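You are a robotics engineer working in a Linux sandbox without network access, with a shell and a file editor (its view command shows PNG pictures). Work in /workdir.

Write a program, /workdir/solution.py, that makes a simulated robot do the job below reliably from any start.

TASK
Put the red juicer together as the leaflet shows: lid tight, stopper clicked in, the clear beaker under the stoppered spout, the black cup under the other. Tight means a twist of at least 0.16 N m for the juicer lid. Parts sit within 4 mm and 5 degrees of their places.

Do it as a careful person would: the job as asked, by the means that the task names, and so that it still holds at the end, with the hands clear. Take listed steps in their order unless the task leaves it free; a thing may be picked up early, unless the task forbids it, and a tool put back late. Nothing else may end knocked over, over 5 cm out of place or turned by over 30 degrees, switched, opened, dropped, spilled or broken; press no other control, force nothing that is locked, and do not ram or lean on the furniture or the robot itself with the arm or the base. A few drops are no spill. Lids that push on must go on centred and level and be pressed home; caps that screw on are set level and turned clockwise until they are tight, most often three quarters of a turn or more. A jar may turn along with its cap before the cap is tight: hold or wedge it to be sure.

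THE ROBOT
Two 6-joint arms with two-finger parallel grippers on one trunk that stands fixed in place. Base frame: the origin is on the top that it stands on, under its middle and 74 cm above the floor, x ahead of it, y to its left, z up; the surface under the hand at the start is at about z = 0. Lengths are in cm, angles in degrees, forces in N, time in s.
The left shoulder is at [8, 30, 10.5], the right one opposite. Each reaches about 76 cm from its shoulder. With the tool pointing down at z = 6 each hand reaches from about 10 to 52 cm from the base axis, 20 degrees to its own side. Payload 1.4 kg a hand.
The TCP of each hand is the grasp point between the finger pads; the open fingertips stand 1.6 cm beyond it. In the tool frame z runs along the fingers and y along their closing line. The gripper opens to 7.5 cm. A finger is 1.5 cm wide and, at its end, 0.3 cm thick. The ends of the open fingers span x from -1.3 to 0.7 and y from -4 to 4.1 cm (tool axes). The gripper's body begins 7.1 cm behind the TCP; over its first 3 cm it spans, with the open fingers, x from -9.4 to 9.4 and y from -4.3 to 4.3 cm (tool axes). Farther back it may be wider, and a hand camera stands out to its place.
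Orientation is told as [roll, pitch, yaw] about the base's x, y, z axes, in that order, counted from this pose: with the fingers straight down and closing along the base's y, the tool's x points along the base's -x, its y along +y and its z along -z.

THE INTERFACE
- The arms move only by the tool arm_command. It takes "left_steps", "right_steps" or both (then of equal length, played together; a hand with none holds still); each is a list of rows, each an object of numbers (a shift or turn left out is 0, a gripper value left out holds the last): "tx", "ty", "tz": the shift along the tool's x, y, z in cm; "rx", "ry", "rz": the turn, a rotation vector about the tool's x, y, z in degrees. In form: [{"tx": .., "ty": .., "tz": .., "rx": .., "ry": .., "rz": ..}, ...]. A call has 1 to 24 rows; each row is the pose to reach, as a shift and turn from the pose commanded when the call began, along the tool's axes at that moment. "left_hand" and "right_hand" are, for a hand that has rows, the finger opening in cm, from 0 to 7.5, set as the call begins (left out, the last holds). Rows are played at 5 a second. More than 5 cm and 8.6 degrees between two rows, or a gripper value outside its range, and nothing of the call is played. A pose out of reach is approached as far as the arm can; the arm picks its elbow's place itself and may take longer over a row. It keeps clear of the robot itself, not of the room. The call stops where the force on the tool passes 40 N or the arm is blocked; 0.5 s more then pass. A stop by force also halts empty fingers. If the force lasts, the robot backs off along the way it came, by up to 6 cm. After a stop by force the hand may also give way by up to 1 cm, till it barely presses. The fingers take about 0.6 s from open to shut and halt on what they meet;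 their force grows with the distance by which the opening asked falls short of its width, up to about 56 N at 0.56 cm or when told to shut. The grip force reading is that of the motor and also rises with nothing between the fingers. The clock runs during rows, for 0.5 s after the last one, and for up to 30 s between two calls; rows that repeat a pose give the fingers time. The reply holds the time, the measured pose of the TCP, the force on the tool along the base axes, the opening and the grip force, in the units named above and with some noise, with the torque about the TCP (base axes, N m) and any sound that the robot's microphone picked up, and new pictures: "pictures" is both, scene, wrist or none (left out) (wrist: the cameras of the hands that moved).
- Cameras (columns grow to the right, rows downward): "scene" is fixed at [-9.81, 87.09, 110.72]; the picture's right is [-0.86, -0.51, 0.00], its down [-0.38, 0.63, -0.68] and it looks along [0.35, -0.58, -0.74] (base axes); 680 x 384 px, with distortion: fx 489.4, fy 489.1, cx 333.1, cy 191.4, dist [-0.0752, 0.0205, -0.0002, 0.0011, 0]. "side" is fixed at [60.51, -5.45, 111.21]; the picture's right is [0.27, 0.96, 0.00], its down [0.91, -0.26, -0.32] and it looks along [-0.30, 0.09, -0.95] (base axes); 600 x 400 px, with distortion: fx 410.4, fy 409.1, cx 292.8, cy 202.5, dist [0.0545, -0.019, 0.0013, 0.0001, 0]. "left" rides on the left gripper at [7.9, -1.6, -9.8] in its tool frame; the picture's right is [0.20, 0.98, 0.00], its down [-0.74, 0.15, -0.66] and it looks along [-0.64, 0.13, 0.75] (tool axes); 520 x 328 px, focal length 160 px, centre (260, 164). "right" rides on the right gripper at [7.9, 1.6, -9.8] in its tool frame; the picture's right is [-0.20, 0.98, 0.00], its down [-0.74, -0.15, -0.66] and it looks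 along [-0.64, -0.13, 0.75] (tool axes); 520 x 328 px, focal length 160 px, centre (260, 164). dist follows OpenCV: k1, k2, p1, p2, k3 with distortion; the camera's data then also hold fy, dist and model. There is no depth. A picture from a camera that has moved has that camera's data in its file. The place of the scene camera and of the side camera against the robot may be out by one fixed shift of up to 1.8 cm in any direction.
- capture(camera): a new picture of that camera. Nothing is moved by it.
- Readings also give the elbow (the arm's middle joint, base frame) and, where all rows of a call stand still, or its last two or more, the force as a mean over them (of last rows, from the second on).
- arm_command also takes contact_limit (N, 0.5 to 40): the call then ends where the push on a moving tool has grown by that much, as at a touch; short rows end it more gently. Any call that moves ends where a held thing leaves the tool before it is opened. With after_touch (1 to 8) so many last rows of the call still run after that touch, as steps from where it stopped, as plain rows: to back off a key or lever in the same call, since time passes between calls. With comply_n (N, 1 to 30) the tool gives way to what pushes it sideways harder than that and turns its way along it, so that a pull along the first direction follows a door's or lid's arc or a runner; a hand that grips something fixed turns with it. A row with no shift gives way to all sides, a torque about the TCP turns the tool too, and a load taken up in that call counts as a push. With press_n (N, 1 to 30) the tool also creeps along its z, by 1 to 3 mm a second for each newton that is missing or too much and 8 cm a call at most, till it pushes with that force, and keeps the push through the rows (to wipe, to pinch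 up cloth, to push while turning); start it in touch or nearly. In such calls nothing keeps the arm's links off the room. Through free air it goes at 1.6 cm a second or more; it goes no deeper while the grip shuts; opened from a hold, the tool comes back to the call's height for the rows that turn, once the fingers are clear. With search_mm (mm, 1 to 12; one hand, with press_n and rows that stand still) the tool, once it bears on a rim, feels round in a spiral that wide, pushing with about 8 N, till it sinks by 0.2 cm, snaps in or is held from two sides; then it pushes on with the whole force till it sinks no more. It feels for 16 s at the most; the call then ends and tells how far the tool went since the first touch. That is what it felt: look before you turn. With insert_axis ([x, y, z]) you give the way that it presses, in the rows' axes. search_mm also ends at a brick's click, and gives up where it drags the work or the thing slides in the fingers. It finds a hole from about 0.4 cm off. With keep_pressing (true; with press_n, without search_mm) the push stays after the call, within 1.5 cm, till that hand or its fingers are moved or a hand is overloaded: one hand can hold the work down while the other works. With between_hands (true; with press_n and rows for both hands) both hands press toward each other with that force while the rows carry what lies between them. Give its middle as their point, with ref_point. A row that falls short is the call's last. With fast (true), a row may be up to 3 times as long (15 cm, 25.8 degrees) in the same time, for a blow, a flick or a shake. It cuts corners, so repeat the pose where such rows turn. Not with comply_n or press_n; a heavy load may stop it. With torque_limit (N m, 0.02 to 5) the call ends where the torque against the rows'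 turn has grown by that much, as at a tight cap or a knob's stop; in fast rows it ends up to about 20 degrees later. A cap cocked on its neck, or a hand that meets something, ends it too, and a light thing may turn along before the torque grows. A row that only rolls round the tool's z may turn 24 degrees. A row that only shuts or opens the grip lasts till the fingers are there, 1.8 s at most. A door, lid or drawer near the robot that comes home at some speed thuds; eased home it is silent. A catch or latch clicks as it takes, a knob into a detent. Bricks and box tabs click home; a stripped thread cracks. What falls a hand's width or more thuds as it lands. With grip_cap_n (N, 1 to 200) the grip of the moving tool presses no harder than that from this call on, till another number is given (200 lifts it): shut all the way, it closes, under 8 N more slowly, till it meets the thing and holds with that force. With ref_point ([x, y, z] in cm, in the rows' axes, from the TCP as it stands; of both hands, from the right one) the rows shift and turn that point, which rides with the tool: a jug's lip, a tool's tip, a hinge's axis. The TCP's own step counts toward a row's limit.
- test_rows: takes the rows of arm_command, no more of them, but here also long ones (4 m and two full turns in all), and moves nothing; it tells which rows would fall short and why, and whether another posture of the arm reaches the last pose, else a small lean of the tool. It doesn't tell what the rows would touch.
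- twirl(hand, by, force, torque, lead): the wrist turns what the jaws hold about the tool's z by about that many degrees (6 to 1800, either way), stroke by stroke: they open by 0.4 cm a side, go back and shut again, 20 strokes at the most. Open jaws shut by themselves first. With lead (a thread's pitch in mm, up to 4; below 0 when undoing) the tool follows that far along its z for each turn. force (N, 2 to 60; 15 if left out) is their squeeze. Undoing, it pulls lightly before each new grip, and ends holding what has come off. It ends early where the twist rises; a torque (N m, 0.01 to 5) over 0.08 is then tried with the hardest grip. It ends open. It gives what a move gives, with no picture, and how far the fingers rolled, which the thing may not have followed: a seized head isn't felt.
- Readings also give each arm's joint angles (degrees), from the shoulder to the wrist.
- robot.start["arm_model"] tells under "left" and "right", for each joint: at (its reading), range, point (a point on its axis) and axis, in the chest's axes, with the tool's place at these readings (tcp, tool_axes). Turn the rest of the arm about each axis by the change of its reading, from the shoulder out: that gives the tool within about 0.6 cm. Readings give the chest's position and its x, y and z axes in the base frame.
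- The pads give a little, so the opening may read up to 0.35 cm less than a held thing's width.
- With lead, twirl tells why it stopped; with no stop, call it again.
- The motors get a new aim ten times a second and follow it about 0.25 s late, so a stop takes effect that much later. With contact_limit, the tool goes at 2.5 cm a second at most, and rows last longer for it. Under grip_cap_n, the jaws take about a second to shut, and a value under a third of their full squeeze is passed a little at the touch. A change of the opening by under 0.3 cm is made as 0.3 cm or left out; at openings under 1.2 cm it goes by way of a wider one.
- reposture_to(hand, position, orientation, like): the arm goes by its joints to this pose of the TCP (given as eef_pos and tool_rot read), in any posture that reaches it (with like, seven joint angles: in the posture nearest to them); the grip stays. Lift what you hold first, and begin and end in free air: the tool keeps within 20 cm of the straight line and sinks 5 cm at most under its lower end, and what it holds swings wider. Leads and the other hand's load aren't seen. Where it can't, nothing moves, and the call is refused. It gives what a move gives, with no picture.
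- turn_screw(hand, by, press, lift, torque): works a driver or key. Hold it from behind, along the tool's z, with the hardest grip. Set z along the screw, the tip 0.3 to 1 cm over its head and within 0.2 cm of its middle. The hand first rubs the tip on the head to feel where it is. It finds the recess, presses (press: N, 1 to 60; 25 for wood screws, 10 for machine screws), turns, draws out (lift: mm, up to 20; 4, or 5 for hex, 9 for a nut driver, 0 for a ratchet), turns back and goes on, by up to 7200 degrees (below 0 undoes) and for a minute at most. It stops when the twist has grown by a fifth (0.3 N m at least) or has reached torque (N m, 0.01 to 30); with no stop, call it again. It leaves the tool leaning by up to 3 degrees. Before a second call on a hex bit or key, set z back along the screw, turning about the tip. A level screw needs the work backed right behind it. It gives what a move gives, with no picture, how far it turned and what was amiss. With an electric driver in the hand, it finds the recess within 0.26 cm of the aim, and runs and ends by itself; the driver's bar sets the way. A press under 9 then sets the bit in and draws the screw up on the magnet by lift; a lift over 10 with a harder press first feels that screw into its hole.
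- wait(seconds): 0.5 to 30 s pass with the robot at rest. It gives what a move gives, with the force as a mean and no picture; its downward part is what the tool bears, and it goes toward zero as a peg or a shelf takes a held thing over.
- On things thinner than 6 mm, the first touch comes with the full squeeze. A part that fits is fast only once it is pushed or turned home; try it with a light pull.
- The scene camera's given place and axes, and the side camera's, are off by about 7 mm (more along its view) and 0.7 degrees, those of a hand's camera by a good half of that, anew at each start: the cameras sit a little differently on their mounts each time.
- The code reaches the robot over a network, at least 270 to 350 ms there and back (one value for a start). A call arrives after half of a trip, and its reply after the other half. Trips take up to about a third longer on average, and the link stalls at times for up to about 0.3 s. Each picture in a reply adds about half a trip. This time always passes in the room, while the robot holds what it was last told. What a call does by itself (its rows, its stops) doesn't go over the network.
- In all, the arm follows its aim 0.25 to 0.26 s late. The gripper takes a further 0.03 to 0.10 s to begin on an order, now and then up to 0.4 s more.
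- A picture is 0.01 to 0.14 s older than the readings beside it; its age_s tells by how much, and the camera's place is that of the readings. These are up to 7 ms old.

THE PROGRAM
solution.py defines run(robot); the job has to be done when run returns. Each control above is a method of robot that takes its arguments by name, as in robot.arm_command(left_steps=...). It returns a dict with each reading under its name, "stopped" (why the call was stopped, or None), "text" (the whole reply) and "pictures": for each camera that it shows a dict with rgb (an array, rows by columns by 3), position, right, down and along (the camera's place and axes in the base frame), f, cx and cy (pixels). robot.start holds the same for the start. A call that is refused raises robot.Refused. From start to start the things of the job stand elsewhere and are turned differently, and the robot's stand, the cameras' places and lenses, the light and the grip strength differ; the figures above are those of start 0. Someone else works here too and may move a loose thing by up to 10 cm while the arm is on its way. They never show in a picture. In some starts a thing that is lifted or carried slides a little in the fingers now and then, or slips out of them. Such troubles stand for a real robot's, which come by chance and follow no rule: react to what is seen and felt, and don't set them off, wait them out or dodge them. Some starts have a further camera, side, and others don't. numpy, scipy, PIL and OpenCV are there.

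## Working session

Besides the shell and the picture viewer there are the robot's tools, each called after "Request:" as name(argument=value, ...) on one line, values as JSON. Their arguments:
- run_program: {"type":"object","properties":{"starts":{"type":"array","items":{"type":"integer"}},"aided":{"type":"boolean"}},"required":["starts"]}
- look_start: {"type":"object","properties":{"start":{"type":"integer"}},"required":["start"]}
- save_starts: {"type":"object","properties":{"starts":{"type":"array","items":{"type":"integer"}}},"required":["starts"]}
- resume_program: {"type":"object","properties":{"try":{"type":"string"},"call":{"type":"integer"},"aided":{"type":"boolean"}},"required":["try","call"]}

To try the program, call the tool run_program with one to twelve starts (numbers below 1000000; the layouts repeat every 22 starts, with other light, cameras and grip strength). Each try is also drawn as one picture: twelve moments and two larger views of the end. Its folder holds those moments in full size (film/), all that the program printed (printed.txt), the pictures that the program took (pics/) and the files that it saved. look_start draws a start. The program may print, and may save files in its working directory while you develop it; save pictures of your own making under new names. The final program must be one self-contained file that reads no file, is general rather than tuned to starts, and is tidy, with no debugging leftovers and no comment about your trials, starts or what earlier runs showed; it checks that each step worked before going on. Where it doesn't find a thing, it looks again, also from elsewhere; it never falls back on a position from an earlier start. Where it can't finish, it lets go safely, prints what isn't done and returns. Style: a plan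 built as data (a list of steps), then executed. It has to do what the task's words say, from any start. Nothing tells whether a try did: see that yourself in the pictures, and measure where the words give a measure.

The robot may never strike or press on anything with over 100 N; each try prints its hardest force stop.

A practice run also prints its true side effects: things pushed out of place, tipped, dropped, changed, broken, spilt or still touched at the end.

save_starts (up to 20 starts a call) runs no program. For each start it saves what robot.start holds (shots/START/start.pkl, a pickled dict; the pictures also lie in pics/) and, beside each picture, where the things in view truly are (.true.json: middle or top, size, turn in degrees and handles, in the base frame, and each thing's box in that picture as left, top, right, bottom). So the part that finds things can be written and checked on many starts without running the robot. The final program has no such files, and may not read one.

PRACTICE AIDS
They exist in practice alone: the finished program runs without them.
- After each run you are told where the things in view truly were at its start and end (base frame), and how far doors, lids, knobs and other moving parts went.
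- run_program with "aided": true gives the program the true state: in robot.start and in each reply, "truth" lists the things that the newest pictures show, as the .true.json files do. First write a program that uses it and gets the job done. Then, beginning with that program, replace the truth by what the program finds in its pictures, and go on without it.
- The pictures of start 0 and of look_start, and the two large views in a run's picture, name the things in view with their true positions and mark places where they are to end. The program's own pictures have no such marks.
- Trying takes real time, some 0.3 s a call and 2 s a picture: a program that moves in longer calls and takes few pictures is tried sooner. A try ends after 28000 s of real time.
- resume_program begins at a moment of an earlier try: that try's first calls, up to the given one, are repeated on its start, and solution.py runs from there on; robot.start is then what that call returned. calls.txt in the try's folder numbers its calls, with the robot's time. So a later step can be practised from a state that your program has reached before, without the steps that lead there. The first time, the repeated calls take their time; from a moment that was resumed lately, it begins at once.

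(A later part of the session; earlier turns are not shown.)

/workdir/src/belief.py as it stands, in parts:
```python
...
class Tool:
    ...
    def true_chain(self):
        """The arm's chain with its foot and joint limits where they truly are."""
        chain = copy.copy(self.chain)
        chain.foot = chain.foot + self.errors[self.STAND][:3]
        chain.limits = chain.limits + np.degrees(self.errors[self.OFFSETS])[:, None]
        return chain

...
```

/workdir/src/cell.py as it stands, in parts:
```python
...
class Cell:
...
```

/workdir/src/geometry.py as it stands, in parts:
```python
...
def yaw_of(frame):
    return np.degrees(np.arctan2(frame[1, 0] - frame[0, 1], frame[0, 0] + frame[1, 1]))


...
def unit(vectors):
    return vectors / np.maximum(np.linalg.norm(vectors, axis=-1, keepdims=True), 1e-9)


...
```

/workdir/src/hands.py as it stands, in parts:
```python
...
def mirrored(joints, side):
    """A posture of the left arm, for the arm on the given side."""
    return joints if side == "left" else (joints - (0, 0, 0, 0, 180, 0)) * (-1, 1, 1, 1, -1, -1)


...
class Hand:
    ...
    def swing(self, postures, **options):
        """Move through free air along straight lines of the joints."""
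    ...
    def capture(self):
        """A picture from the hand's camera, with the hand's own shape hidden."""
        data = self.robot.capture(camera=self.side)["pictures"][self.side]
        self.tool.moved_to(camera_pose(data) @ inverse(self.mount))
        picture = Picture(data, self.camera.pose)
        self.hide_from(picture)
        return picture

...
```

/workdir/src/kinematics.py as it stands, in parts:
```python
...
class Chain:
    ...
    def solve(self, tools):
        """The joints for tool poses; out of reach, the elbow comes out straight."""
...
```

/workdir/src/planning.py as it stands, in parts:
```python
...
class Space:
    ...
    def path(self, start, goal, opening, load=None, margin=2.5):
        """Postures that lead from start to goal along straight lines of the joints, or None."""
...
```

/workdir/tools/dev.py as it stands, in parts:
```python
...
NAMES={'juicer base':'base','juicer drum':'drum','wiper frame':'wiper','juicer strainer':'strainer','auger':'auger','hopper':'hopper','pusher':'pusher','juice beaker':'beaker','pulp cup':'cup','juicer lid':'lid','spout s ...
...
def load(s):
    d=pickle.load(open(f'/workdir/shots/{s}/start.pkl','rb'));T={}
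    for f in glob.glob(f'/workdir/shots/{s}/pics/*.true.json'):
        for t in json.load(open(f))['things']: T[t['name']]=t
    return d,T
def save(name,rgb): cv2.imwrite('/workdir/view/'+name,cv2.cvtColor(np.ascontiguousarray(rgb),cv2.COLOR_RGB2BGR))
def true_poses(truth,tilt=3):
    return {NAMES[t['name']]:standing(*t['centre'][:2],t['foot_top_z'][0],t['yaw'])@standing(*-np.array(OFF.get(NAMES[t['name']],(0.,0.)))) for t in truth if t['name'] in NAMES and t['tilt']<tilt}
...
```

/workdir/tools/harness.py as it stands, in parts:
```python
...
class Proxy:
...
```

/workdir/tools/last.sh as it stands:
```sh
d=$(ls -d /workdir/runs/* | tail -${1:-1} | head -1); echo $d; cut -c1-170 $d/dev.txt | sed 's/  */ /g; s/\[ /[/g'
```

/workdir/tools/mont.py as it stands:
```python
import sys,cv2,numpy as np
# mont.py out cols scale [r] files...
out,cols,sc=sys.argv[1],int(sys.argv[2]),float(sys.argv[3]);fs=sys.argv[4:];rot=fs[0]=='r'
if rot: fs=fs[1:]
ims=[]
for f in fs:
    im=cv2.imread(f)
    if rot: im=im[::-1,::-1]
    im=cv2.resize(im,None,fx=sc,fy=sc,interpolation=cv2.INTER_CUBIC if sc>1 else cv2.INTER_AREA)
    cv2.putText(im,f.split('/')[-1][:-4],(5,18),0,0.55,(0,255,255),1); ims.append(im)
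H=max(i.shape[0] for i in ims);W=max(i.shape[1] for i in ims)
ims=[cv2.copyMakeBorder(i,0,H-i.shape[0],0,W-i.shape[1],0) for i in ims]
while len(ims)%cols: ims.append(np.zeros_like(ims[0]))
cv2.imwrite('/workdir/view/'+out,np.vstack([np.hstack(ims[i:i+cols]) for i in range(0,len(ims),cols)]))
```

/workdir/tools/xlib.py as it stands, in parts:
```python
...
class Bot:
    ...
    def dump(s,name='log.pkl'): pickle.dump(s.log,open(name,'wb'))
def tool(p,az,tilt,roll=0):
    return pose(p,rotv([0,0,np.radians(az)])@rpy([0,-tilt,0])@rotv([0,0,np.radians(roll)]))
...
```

```bash
cd /workdir; tools/last.sh | grep -v np.float
```

```text
/workdir/runs/018_start0
STEP 11 stop [] call 309 t0 cpu1
 L54 #311 bas63 dru73 lid94 wip63 hop93 str16 pus27 sto77
 L55 #316 bas57 dru77 lid94 wip42 hop87 str5 pus42 sto91
 NOTE 317 heard snap
 #317 off [0.16 0.1 -0.11] [-0.1 0.2 0.2] lag [0.11 -0.06 0.54] F [1.1, -0.1, -0.4] w 4.8
8 7.5
EXTRA {'heard': 'snap'}
time_s: 623.2
left_eef_pos: [47.05, 5.8, 16.91]
left_tool_rot: [-92.8, -0.3, 27.8]
left_force: [1.1, -0.1, -0.4]
left_mean force: [0.04, 0.31, -0.67]
left_moment: [-0.19, -0.06, 0.01]
left_grip_width: 4.8
left_grip_force: 7.5
left_joint angles: [11.3, 26.0, 0.0, 125.5, -65.9, 39.2, 93.1]
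left_elbow: [19.31, 27.3, 34.21]
right_eef_pos: [25.19, -48.46, 25.21]
right_tool_rot: [-2.2, -61.7, -41.6]
right_force: [1.0, 0.3, -0.1]
right_mean force: [0.26, -0.08, 0.0]
right_moment: [-0.01, -0.03, -0.01]
right_grip_width: 3.55
right_grip_force: 0.1
right_joint angles: [-43.2, -41.6, 0.0, 121.5, 38.3, 90.8, -0.8]
right_elbow: [-5.31, -19.39, 30.3]
left joints allow a turn about the tool's z of: [210.0, -20.0]
chest position: [0.0, -0.02, 10.5]
chest axes: [[1.0, 0.0, 0.0], [0.0, 1.0, 0.0], [0.0, 0.0, 1.0]]
heard: snap
 [([49.4, 4.8, 16.2], [15.0, 17.5], 0), ([48.8, -4.2, 16.3], [12.5, 20.1], 0)] []
 #319 off [0.16 0.1 -0.12] [-0.1 0.1 0.2] lag [0.11 -0.06 0.55] F [0.7, 0.2, -1.3] w 4.8
12 10.5
 #320 off [0.16 0.1 -0.12] [-0.1 0.2 0.2] lag [0.11 -0.06 0.55] F [-0.1, -0.4, -1.5] w 4.8
16 16.3
 #321 off [0.16 0.1 -0.12] [-0.1 0.2 0.2] lag [0.11 -0.06 0.55] F [-0.1, 0.1, -0.8] w 4.8
20 16.4
 [([49.4, 4.8, 16.2], [15.0, 17.5], 0), ([48.8, -4.2, 16.3], [12.5, 20.1], 0)] []
 #323 off [0.16 0.1 -0.13] [-0.1 0.2 0.2] lag [0.11 -0.06 0.56] F [-0.5, 0.9, -0.1] w 4.78
25 22.2
 #324 off [0.16 0.1 -0.13] [-0.1 0.2 0.2] lag [0.11 -0.06 0.56] F [0.6, -0.3, -0.1] w 4.78
30 27.6
 #325 off [0.16 0.1 -0.12] [-0.1 0.2 0.2] lag [0.11 -0.06 0.55] F [0.6, 0.2, -0.6] w 4.78
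40 33.5
 #326 off [0.16 0.1 -0.12] [-0.1 0.2 0.2] lag [0.11 -0.06 0.55] F [0.8, 0.9, -0.5] w 4.75
200 55.1
 [([49.4, 4.8, 16.2], [15.0, 17.5], 0), ([48.8, -4.2, 16.3], [12.5, 20.1], 0)] []
 L56 #330 bas49 dru82 lid92 wip56 hop97 str15 pus39 sto53
 [([49.4, 4.8, 16.2], [14.9, 17.4], 0), ([48.8, -4.2, 16.3], [12.5, 20.0], 0)] []
 pusher true [0.19 0.04 21.3 ] y151 t0 | est [-0.07 0.17 21.34] y150 t1.5
 lid true [0.1 0.02 18.8 ] y-8 t0 | est [0.01 0.05 18.73] y-0 t0.1
 stopper true [-9.06 -0.19 14.9 ] y-177 t0 | est [-9.09 0.16 15.03] y171 t0.2
END 12 call 331 t111 cpu4
```

```bash
cd /workdir
cat > /tmp/lf.py <<'E'
from dev import *
ref=cv2.imread('/workdir/runs/004_start0/pics/022_left.png')[::-1,::-1].copy()
# rough rectification of whole leaflet from ref for SIFT
fs=[f for f in glob.glob('/workdir/runs/0*_start0/pics/*.png') if 'left' in f or 'right' in f]
src=np.float32([[352,191],[519,212],[501,300],[342,262]])
H0=cv2.getPerspectiveTransform(src,np.float32([[20,20],[620,20],[620,380],[20,380]]))
R=cv2.warpPerspective(ref,H0,(640,400),flags=cv2.INTER_CUBIC)
cv2.imwrite('/workdir/view/b.png',R)
sift=cv2.SIFT_create();g=lambda im:cv2.resize(cv2.cvtColor(im,cv2.COLOR_BGR2GRAY),None,fx=2,fy=2,interpolation=cv2.INTER_CUBIC)
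m=np.zeros((656,1040),np.uint8);cv2.fillConvexPoly(m,np.int32([[300,60],[519,60],[501,300],[195,215]])*2,1)
k0,d0=sift.detectAndCompute(g(ref),m);out=[]
for f in fs:
    im=cv2.imread(f)[::-1,::-1].copy();k,d=sift.detectAndCompute(g(im),None)
    if d is None or len(k)<10: continue
    ms=[a for a,b in cv2.BFMatcher().knnMatch(d0,d,k=2) if a.distance<.8*b.distance]
    if len(ms)<12: continue
    H,inl=cv2.findHomography(np.float32([k0[a.queryIdx].pt for a in ms])/2,np.float32([k[a.trainIdx].pt for a in ms])/2,cv2.RANSAC,2)
    if H is None or inl.sum()<12: continue
    q=cv2.perspectiveTransform(src[None],H)[0]
    if q.min()<-15 or q[:,0].max()>535 or q[:,1].max()>343 or not cv2.isContourConvex(q): continue
    out.append((cv2.contourArea(q),f,H@np.linalg.inv(H0)))
out.sort(key=lambda o:-o[0]);pickle.dump(out,open('/tmp/lf.pkl','wb'))
print([(int(a),f[14:]) for a,f,_ in out[:12]])
ims=[cv2.warpPerspective(cv2.imread(f)[::-1,::-1].copy(),H,(640,400),flags=cv2.INTER_CUBIC|cv2.WARP_INVERSE_MAP) for _,f,H in out[:6]]
cv2.imwrite('/workdir/view/b.png',np.vstack([np.hstack(ims[:3]),np.hstack(ims[3:])]))
E
tools/py /tmp/lf.py
```

```text
[(13371, '004_start0/pics/022_left.png'), (10772, '006_start0/pics/021_left.png'), (10153, '004_start0/pics/017_left.png'), (9851, '006_start0/pics/058_left.png'), (8926, '004_start0/pics/019_left.png'), (8691, '006_start0/pics/000_left.png'), (8691, '009_start0/pics/000_left.png'), (8691, '007_start0/pics/000_left.png'), (8691, '004_start0/pics/000_left.png'), (8196, '011_start0/pics/139_right.png'), (8132, '004_start0/pics/024_left.png'), (6963, '004_start0/pics/026_left.png')]
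```

View /workdir/view/b.png

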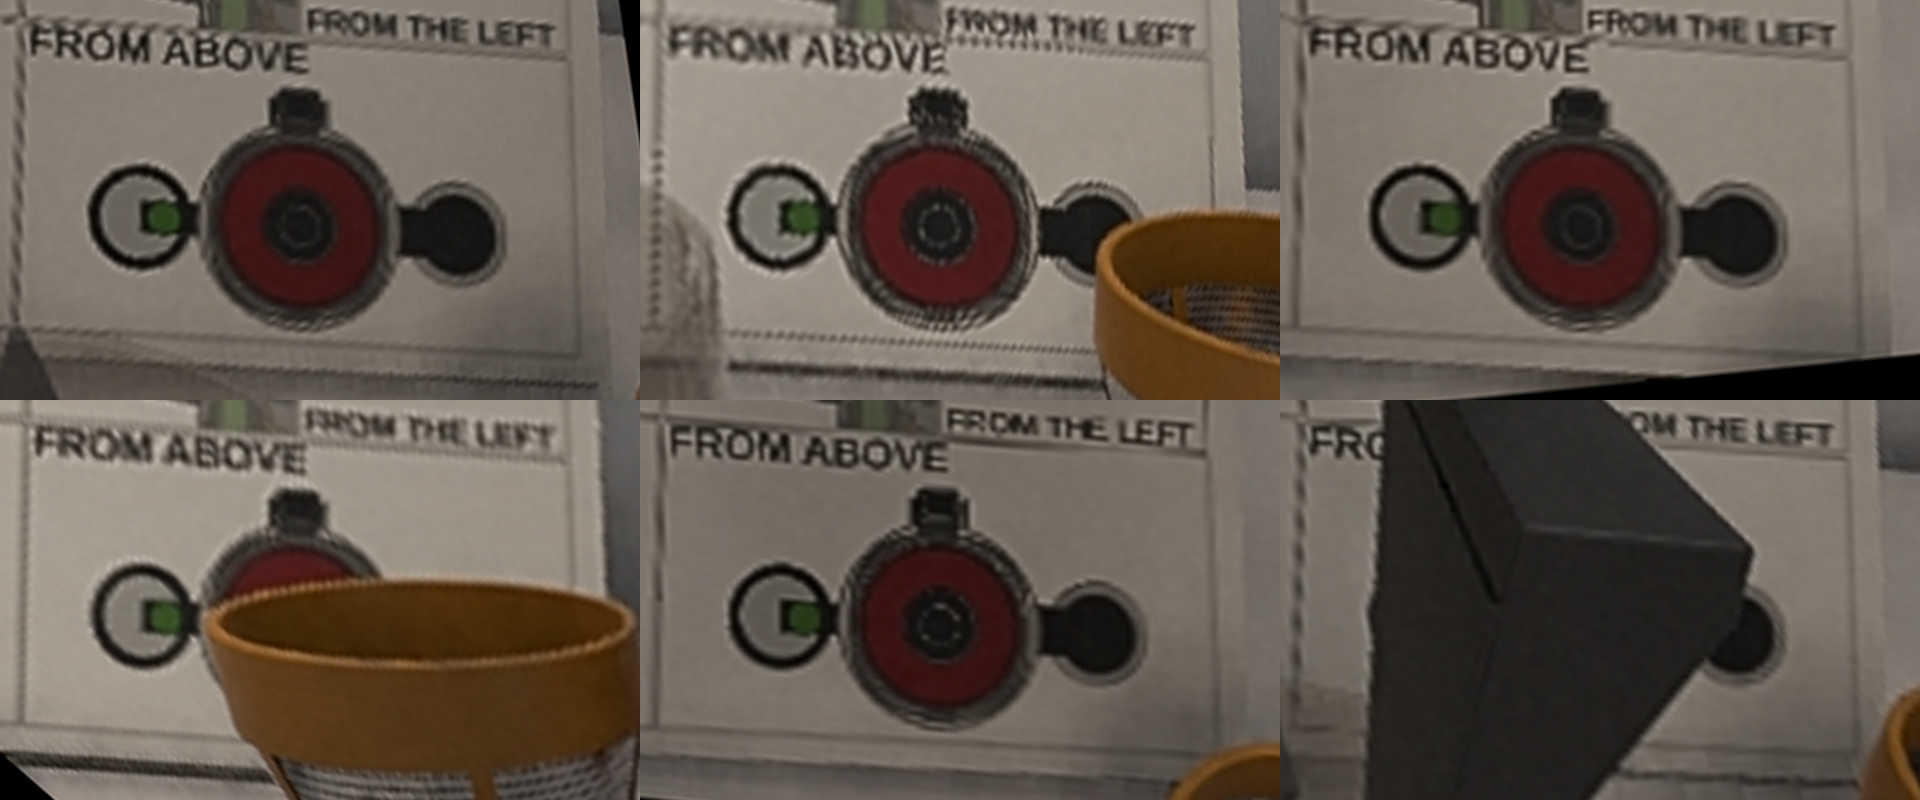

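```bash
cd /workdir; cat > /tmp/lf2.py <<'E'
from dev import *
out=pickle.load(open('/tmp/lf.pkl','rb'))
W=lambda f,H:cv2.warpPerspective(cv2.imread(f)[::-1,::-1].astype(np.float32),H,(640,400),flags=cv2.INTER_LANCZOS4|cv2.WARP_INVERSE_MAP)
ims=[W(out[i][1],out[i][2]) for i in (0,2,4)];ref=ims[1].mean(2);acc=[]
m=np.zeros((400,640),np.uint8);m[5:345,25:580]=1
for im in ims:
    _,H=cv2.findTransformECC(ref,im.mean(2),np.eye(3,dtype=np.float32),cv2.MOTION_HOMOGRAPHY,(3,200,1e-6),m,5)
    w=cv2.warpPerspective(im,H,(640,400),flags=cv2.INTER_CUBIC|cv2.WARP_INVERSE_MAP);acc.append(w/np.median(w[100:150,400:520],(0,1)))
A=np.mean(acc,0).astype(np.float32);G=cv2.GaussianBlur(A.mean(2),(0,0),2)
def line(p,q):
    p,q=np.array(p,float),np.array(q,float);n=unit((q-p)[::-1]*(1,-1));P=[]
    for t in np.linspace(0,1,40):
        c=p+t*(q-p);s=np.arange(-8,8.1,.25);xy=(c+s[:,None]*n).astype(np.float32);v=cv2.remap(G,xy[:,:1],xy[:,1:],cv2.INTER_CUBIC)[:,0];P.append(xy[v.argmin()])
    l=cv2.fitLine(np.float32(P),cv2.DIST_HUBER,0,.01,.01)[:,0];return np.cross([l[2],l[3],1],[l[2]+l[0],l[3]+l[1],1])
top=line((320,47),(555,59));bot=line((40,328),(560,353));le=line((20,70),(14,310));ri=line((569,80),(579,335))
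X=lambda a,b:(lambda v:v[:2]/v[2])(np.cross(a,b))
q=np.float32([X(top,le),X(top,ri),X(bot,ri),X(bot,le)]);print(q)
H=cv2.getPerspectiveTransform(q,np.float32([[0,0],[1600,0],[1600,860],[0,860]]))
B=cv2.warpPerspective(A,H,(1600,860),flags=cv2.INTER_CUBIC);np.save('/tmp/panel.npy',B)
im=np.uint8(np.clip(B*.9,0,1)**.6*255)
for x in range(0,1600,100): cv2.line(im,(x,840),(x,860),(0,0,255));cv2.putText(im,str(x),(x,835),0,.5,(0,0,255))
cv2.imwrite('/workdir/view/b.png',im)
E
tools/py /tmp/lf2.py
```

```text
[[ 21.5   22.25]
 [568.95  57.18]
 [580.17 357.4 ]
 [ 14.6  328.87]]
```

View /workdir/view/b.png

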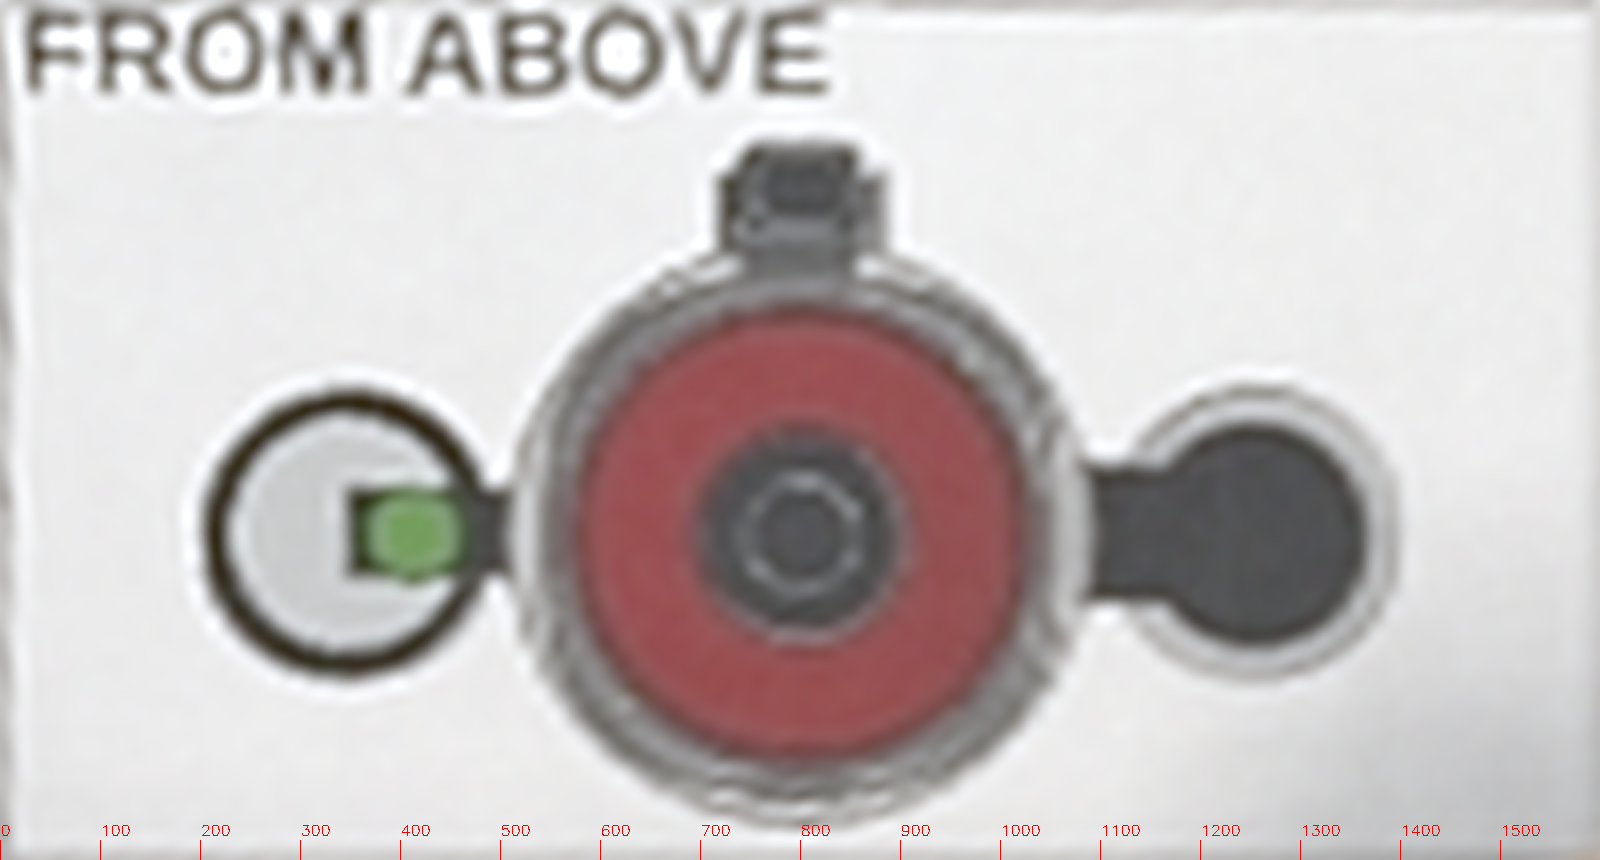

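```bash
cd /workdir
tools/py tools/mont.py a.png 4 0.6 runs/009_start0/ov_00{1,2,3,4,5,6,7,8}.jpg; cat tools/survey.py; tools/py - <<'E'
from dev import *
for s in range(22):
    d,T=load(s);p=d['pictures'];P=true_poses(T.values())
    print(s,'side' in p,np.array(p['scene']['position']).round(),round(p['scene']['f']),p['scene']['rgb'].shape[:2],'base',P['base'][:2,3].round(),round(yaw_of(P['base'])),'leaf',T['leaflet']['centre'][:2] if 'leaflet' in T else None,sorted({n.split()[-1] for n in T if n not in NAMES}))
E
```

```text
from dev import *
from hands import *
class R: pass
r=R();r.start=load(0)[0];B=Belief();H=Hand(r,'left',B);O=Hand(r,'right',B);c=H.tool.chain
print(H.check_mount(Picture(r.start['pictures']['left'],H.camera.pose)),(inverse(H.mount)@H.camera.local)[:3,3])
p=Picture(r.start['pictures']['left'],H.camera.pose);H.hide_from(p);save('b.png',np.uint8(np.clip(p.image*200,0,255)*(1-.5*p.hidden[...,None]*np.array([1,1,0]))))
qo=mirrored(PARKED,'right');oc=O.tool.chain;ob=np.vstack([oc.link_spheres(qo),carried(oc.forward(qo)[0],oc.palm),oc.column])
S=Space(c,{},cKDTree([[500,0,0]]),ob)
rng=np.random.default_rng(0);Q=rng.uniform([-100,-50,40,-70,25,-105],[80,50,150,75,155,105],(400000,6));T=c.forward(Q)[0];E=T@H.mount
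ok=(E[:,2,2]<-.6)&(E[:,2,3]>27)&(T[:,2,3]>24);Q=Q[ok];T=T[ok];E=E[ok]
sp=np.concatenate([c.hand_spheres(T,7.5),c.link_spheres(Q)[:,4:]],1);ok=((sp[...,2]-sp[...,3]).min(1)>23)&((sp[...,0]+sp[...,3]).max(1)<50)&((sp[...,0]-sp[...,3]).min(1)>-18);Q=Q[ok];E=E[ok]
ok=S.clearance(Q,7.5)>2.9;Q=Q[ok];E=E[ok];print(len(Q))
G=np.array([(x,y,3) for x in range(6,66,3) for y in range(-9,84,3)],float);V=[]
for e in E:
    p.eye=e;d=e[:3,3]-G;n=np.linalg.norm(d,axis=1);V.append(p.shows(G)*(d[:,2]/n)*np.minimum(1,45/n)**2)
V=np.array(V);sel=[]
def val(s): x=np.sort(V[s],0)[::-1];return (np.sqrt(x[0])+(.8*np.sqrt(x[1]) if len(s)>1 else 0)+(.3*np.sqrt(x[2]) if len(s)>2 else 0)).mean()
cand=lambda k:np.flatnonzero(Q[:,5]*(-1)**k>0)
for k in range(4): sel.append(max(cand(k),key=lambda i:val(sel+[i])))
for it in range(2):
  for k in range(4): sel[k]=max(cand(k),key=lambda i:val(sel[:k]+sel[k+1:]+[i]))
for i in sel: print(Q[i].round(),E[i,:3,3],E[i,:3,2],(V[i]>0).mean())
print([((V[sel]>0).sum(0)>=k).mean() for k in(1,2,3)])
0 True [-10.  87. 111.] 489 (384, 680) base [48. -4.] -102 leaf [61.9, 29.0] ['bottle', 'leaflet']
1 True [-31. -51. 129.] 489 (384, 680) base [38.  2.] 34 leaf [61.9, 34.0] ['bottle', 'leaflet']
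2 True [-59. -83. 136.] 489 (384, 680) base [52.  9.] 10 leaf None ['bottle']
3 True [-61. -68. 139.] 489 (384, 680) base [39. 26.] 179 leaf None ['bottle']
4 True [-32. -65. 121.] 489 (384, 680) base [50.  0.] 176 leaf [61.9, 34.0] ['bottle', 'leaflet']
5 True [-30.  47.  81.] 446 (384, 680) base [ 48. -16.] -88 leaf None ['bottle']
6 True [-14.  54.  85.] 406 (384, 680) base [43. -2.] -10 leaf [61.9, 24.0] ['bottle', 'leaflet', 'ring']
7 True [ 58. 101.  84.] 348 (384, 680) base [40. 29.] -98 leaf None ['bottle']
8 True [-7. -2. 62.] 297 (384, 680) base [42. -6.] -95 leaf [61.9, 24.0] ['bottle', 'leaflet', 'ring']
9 True [-20. -34.  93.] 425 (384, 680) base [39. 22.] -93 leaf None ['bottle']
10 True [-53.  96.  89.] 489 (384, 680) base [48. 11.] 59 leaf None ['bottle']
11 True [-46. -55. 121.] 489 (384, 680) base [40. 34.] -90 leaf None ['bottle']
12 True [-25. 139. 125.] 489 (384, 680) base [37. 14.] -83 leaf None ['bottle']
13 True [ -4. 108. 131.] 456 (384, 680) base [46. 28.] -85 leaf None ['bottle', 'rack']
14 True [-17. -23.  99.] 364 (384, 680) base [37. 19.] -177 leaf None ['bottle']
15 True [-86. 135. 135.] 489 (384, 680) base [ 38. -18.] -92 leaf None ['bottle']
16 True [-50. 171. 155.] 489 (384, 680) base [55. 10.] 130 leaf None ['bottle']
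17 True [ -11. -103.  151.] 489 (384, 680) base [47.  2.] 77 leaf [61.9, 34.0] ['bottle', 'leaflet']
18 True [ 53. -79.  75.] 372 (384, 680) base [46. -7.] 95 leaf [61.9, 24.0] ['bottle', 'leaflet']
19 True [ -57. -107.  143.] 489 (384, 680) base [ 43. -16.] -90 leaf None ['bottle']
20 True [-24.  82. 105.] 415 (384, 680) base [40. 35.] -160 leaf None ['bottle', 'rack']
21 True [-40.  85.  72.] 453 (384, 680) base [39. 18.] 107 leaf None ['bottle']
```

View /workdir/view/a.png

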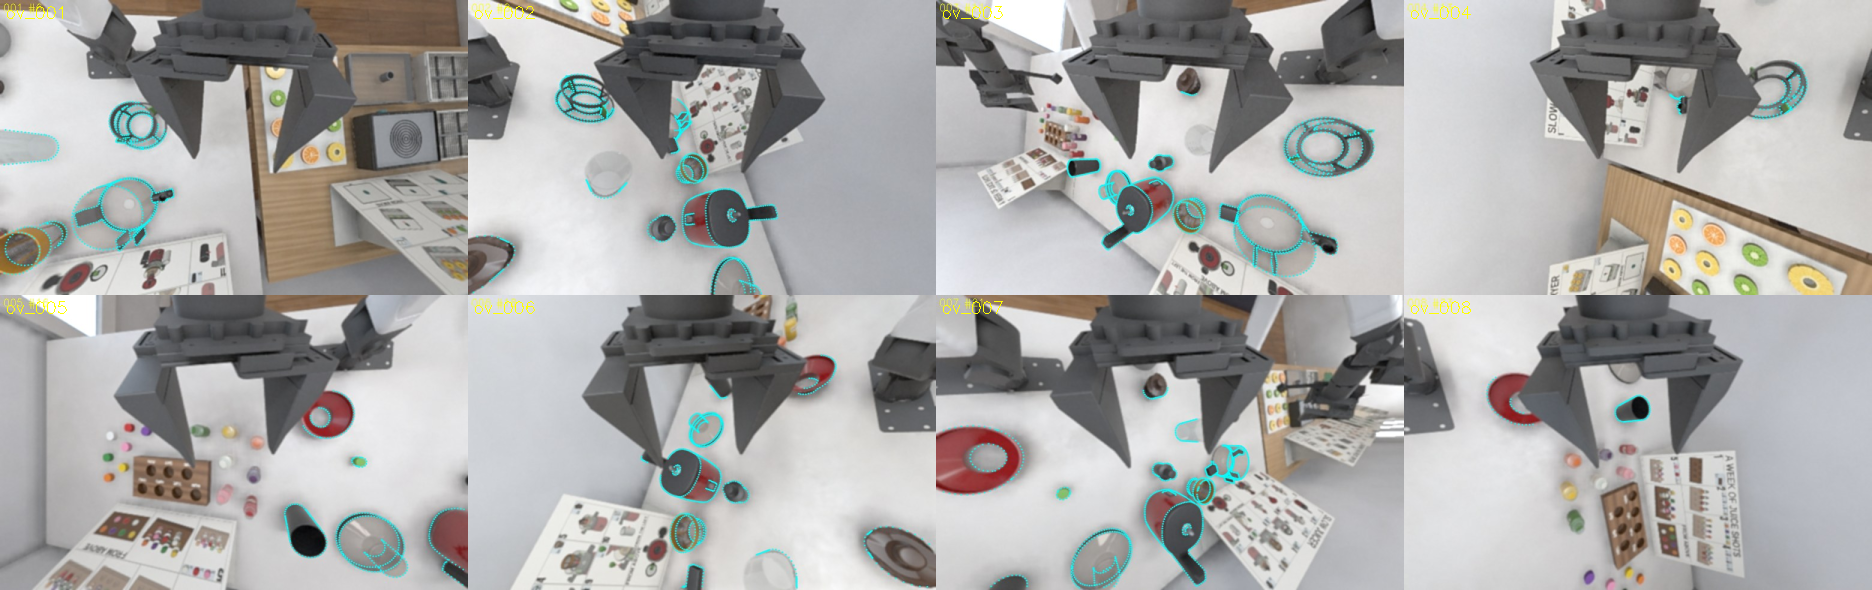

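```bash
cd /workdir; cat > solution.py <<'E'
import sys; sys.path.insert(0,'/workdir/tools')
from harness import *
def run(robot):
    t0=time.time();R=Proxy(robot);c=Cell(R);shots=[]
    def shot(cam):
        r=R.capture(camera=cam);shots.append(dict(cam=cam,data=r['pictures'][cam],reading={h.side:h.tool.reading for h in c.hands},opening={h.side:h.opening for h in c.hands},truth=r['truth']))
    for hand in c.hands:
        start=hand.tool.true_chain().solve(hand.pose)
        hand.swing([start,start-(0,30,0,0,0,0),mirrored(PARKED,hand.side)])
    for cam in ('scene','side'):
        if cam in robot.start['pictures']: shot(cam)
    for hand in c.hands:
        for posture in (*SURVEY,PARKED):
            hand.swing([hand.tool.true_chain().solve(hand.pose),mirrored(posture,hand.side)])
            if posture is not PARKED: shot(hand.side)
    pickle.dump(dict(start=robot.start,shots=shots),open('survey.pkl','wb'));open('dev.txt','w').write('%s %.0f %.0f'%(time.strftime('%X',time.gmtime(t0)),time.time()-t0,time.process_time()))
E
```

```text
(no output)
```

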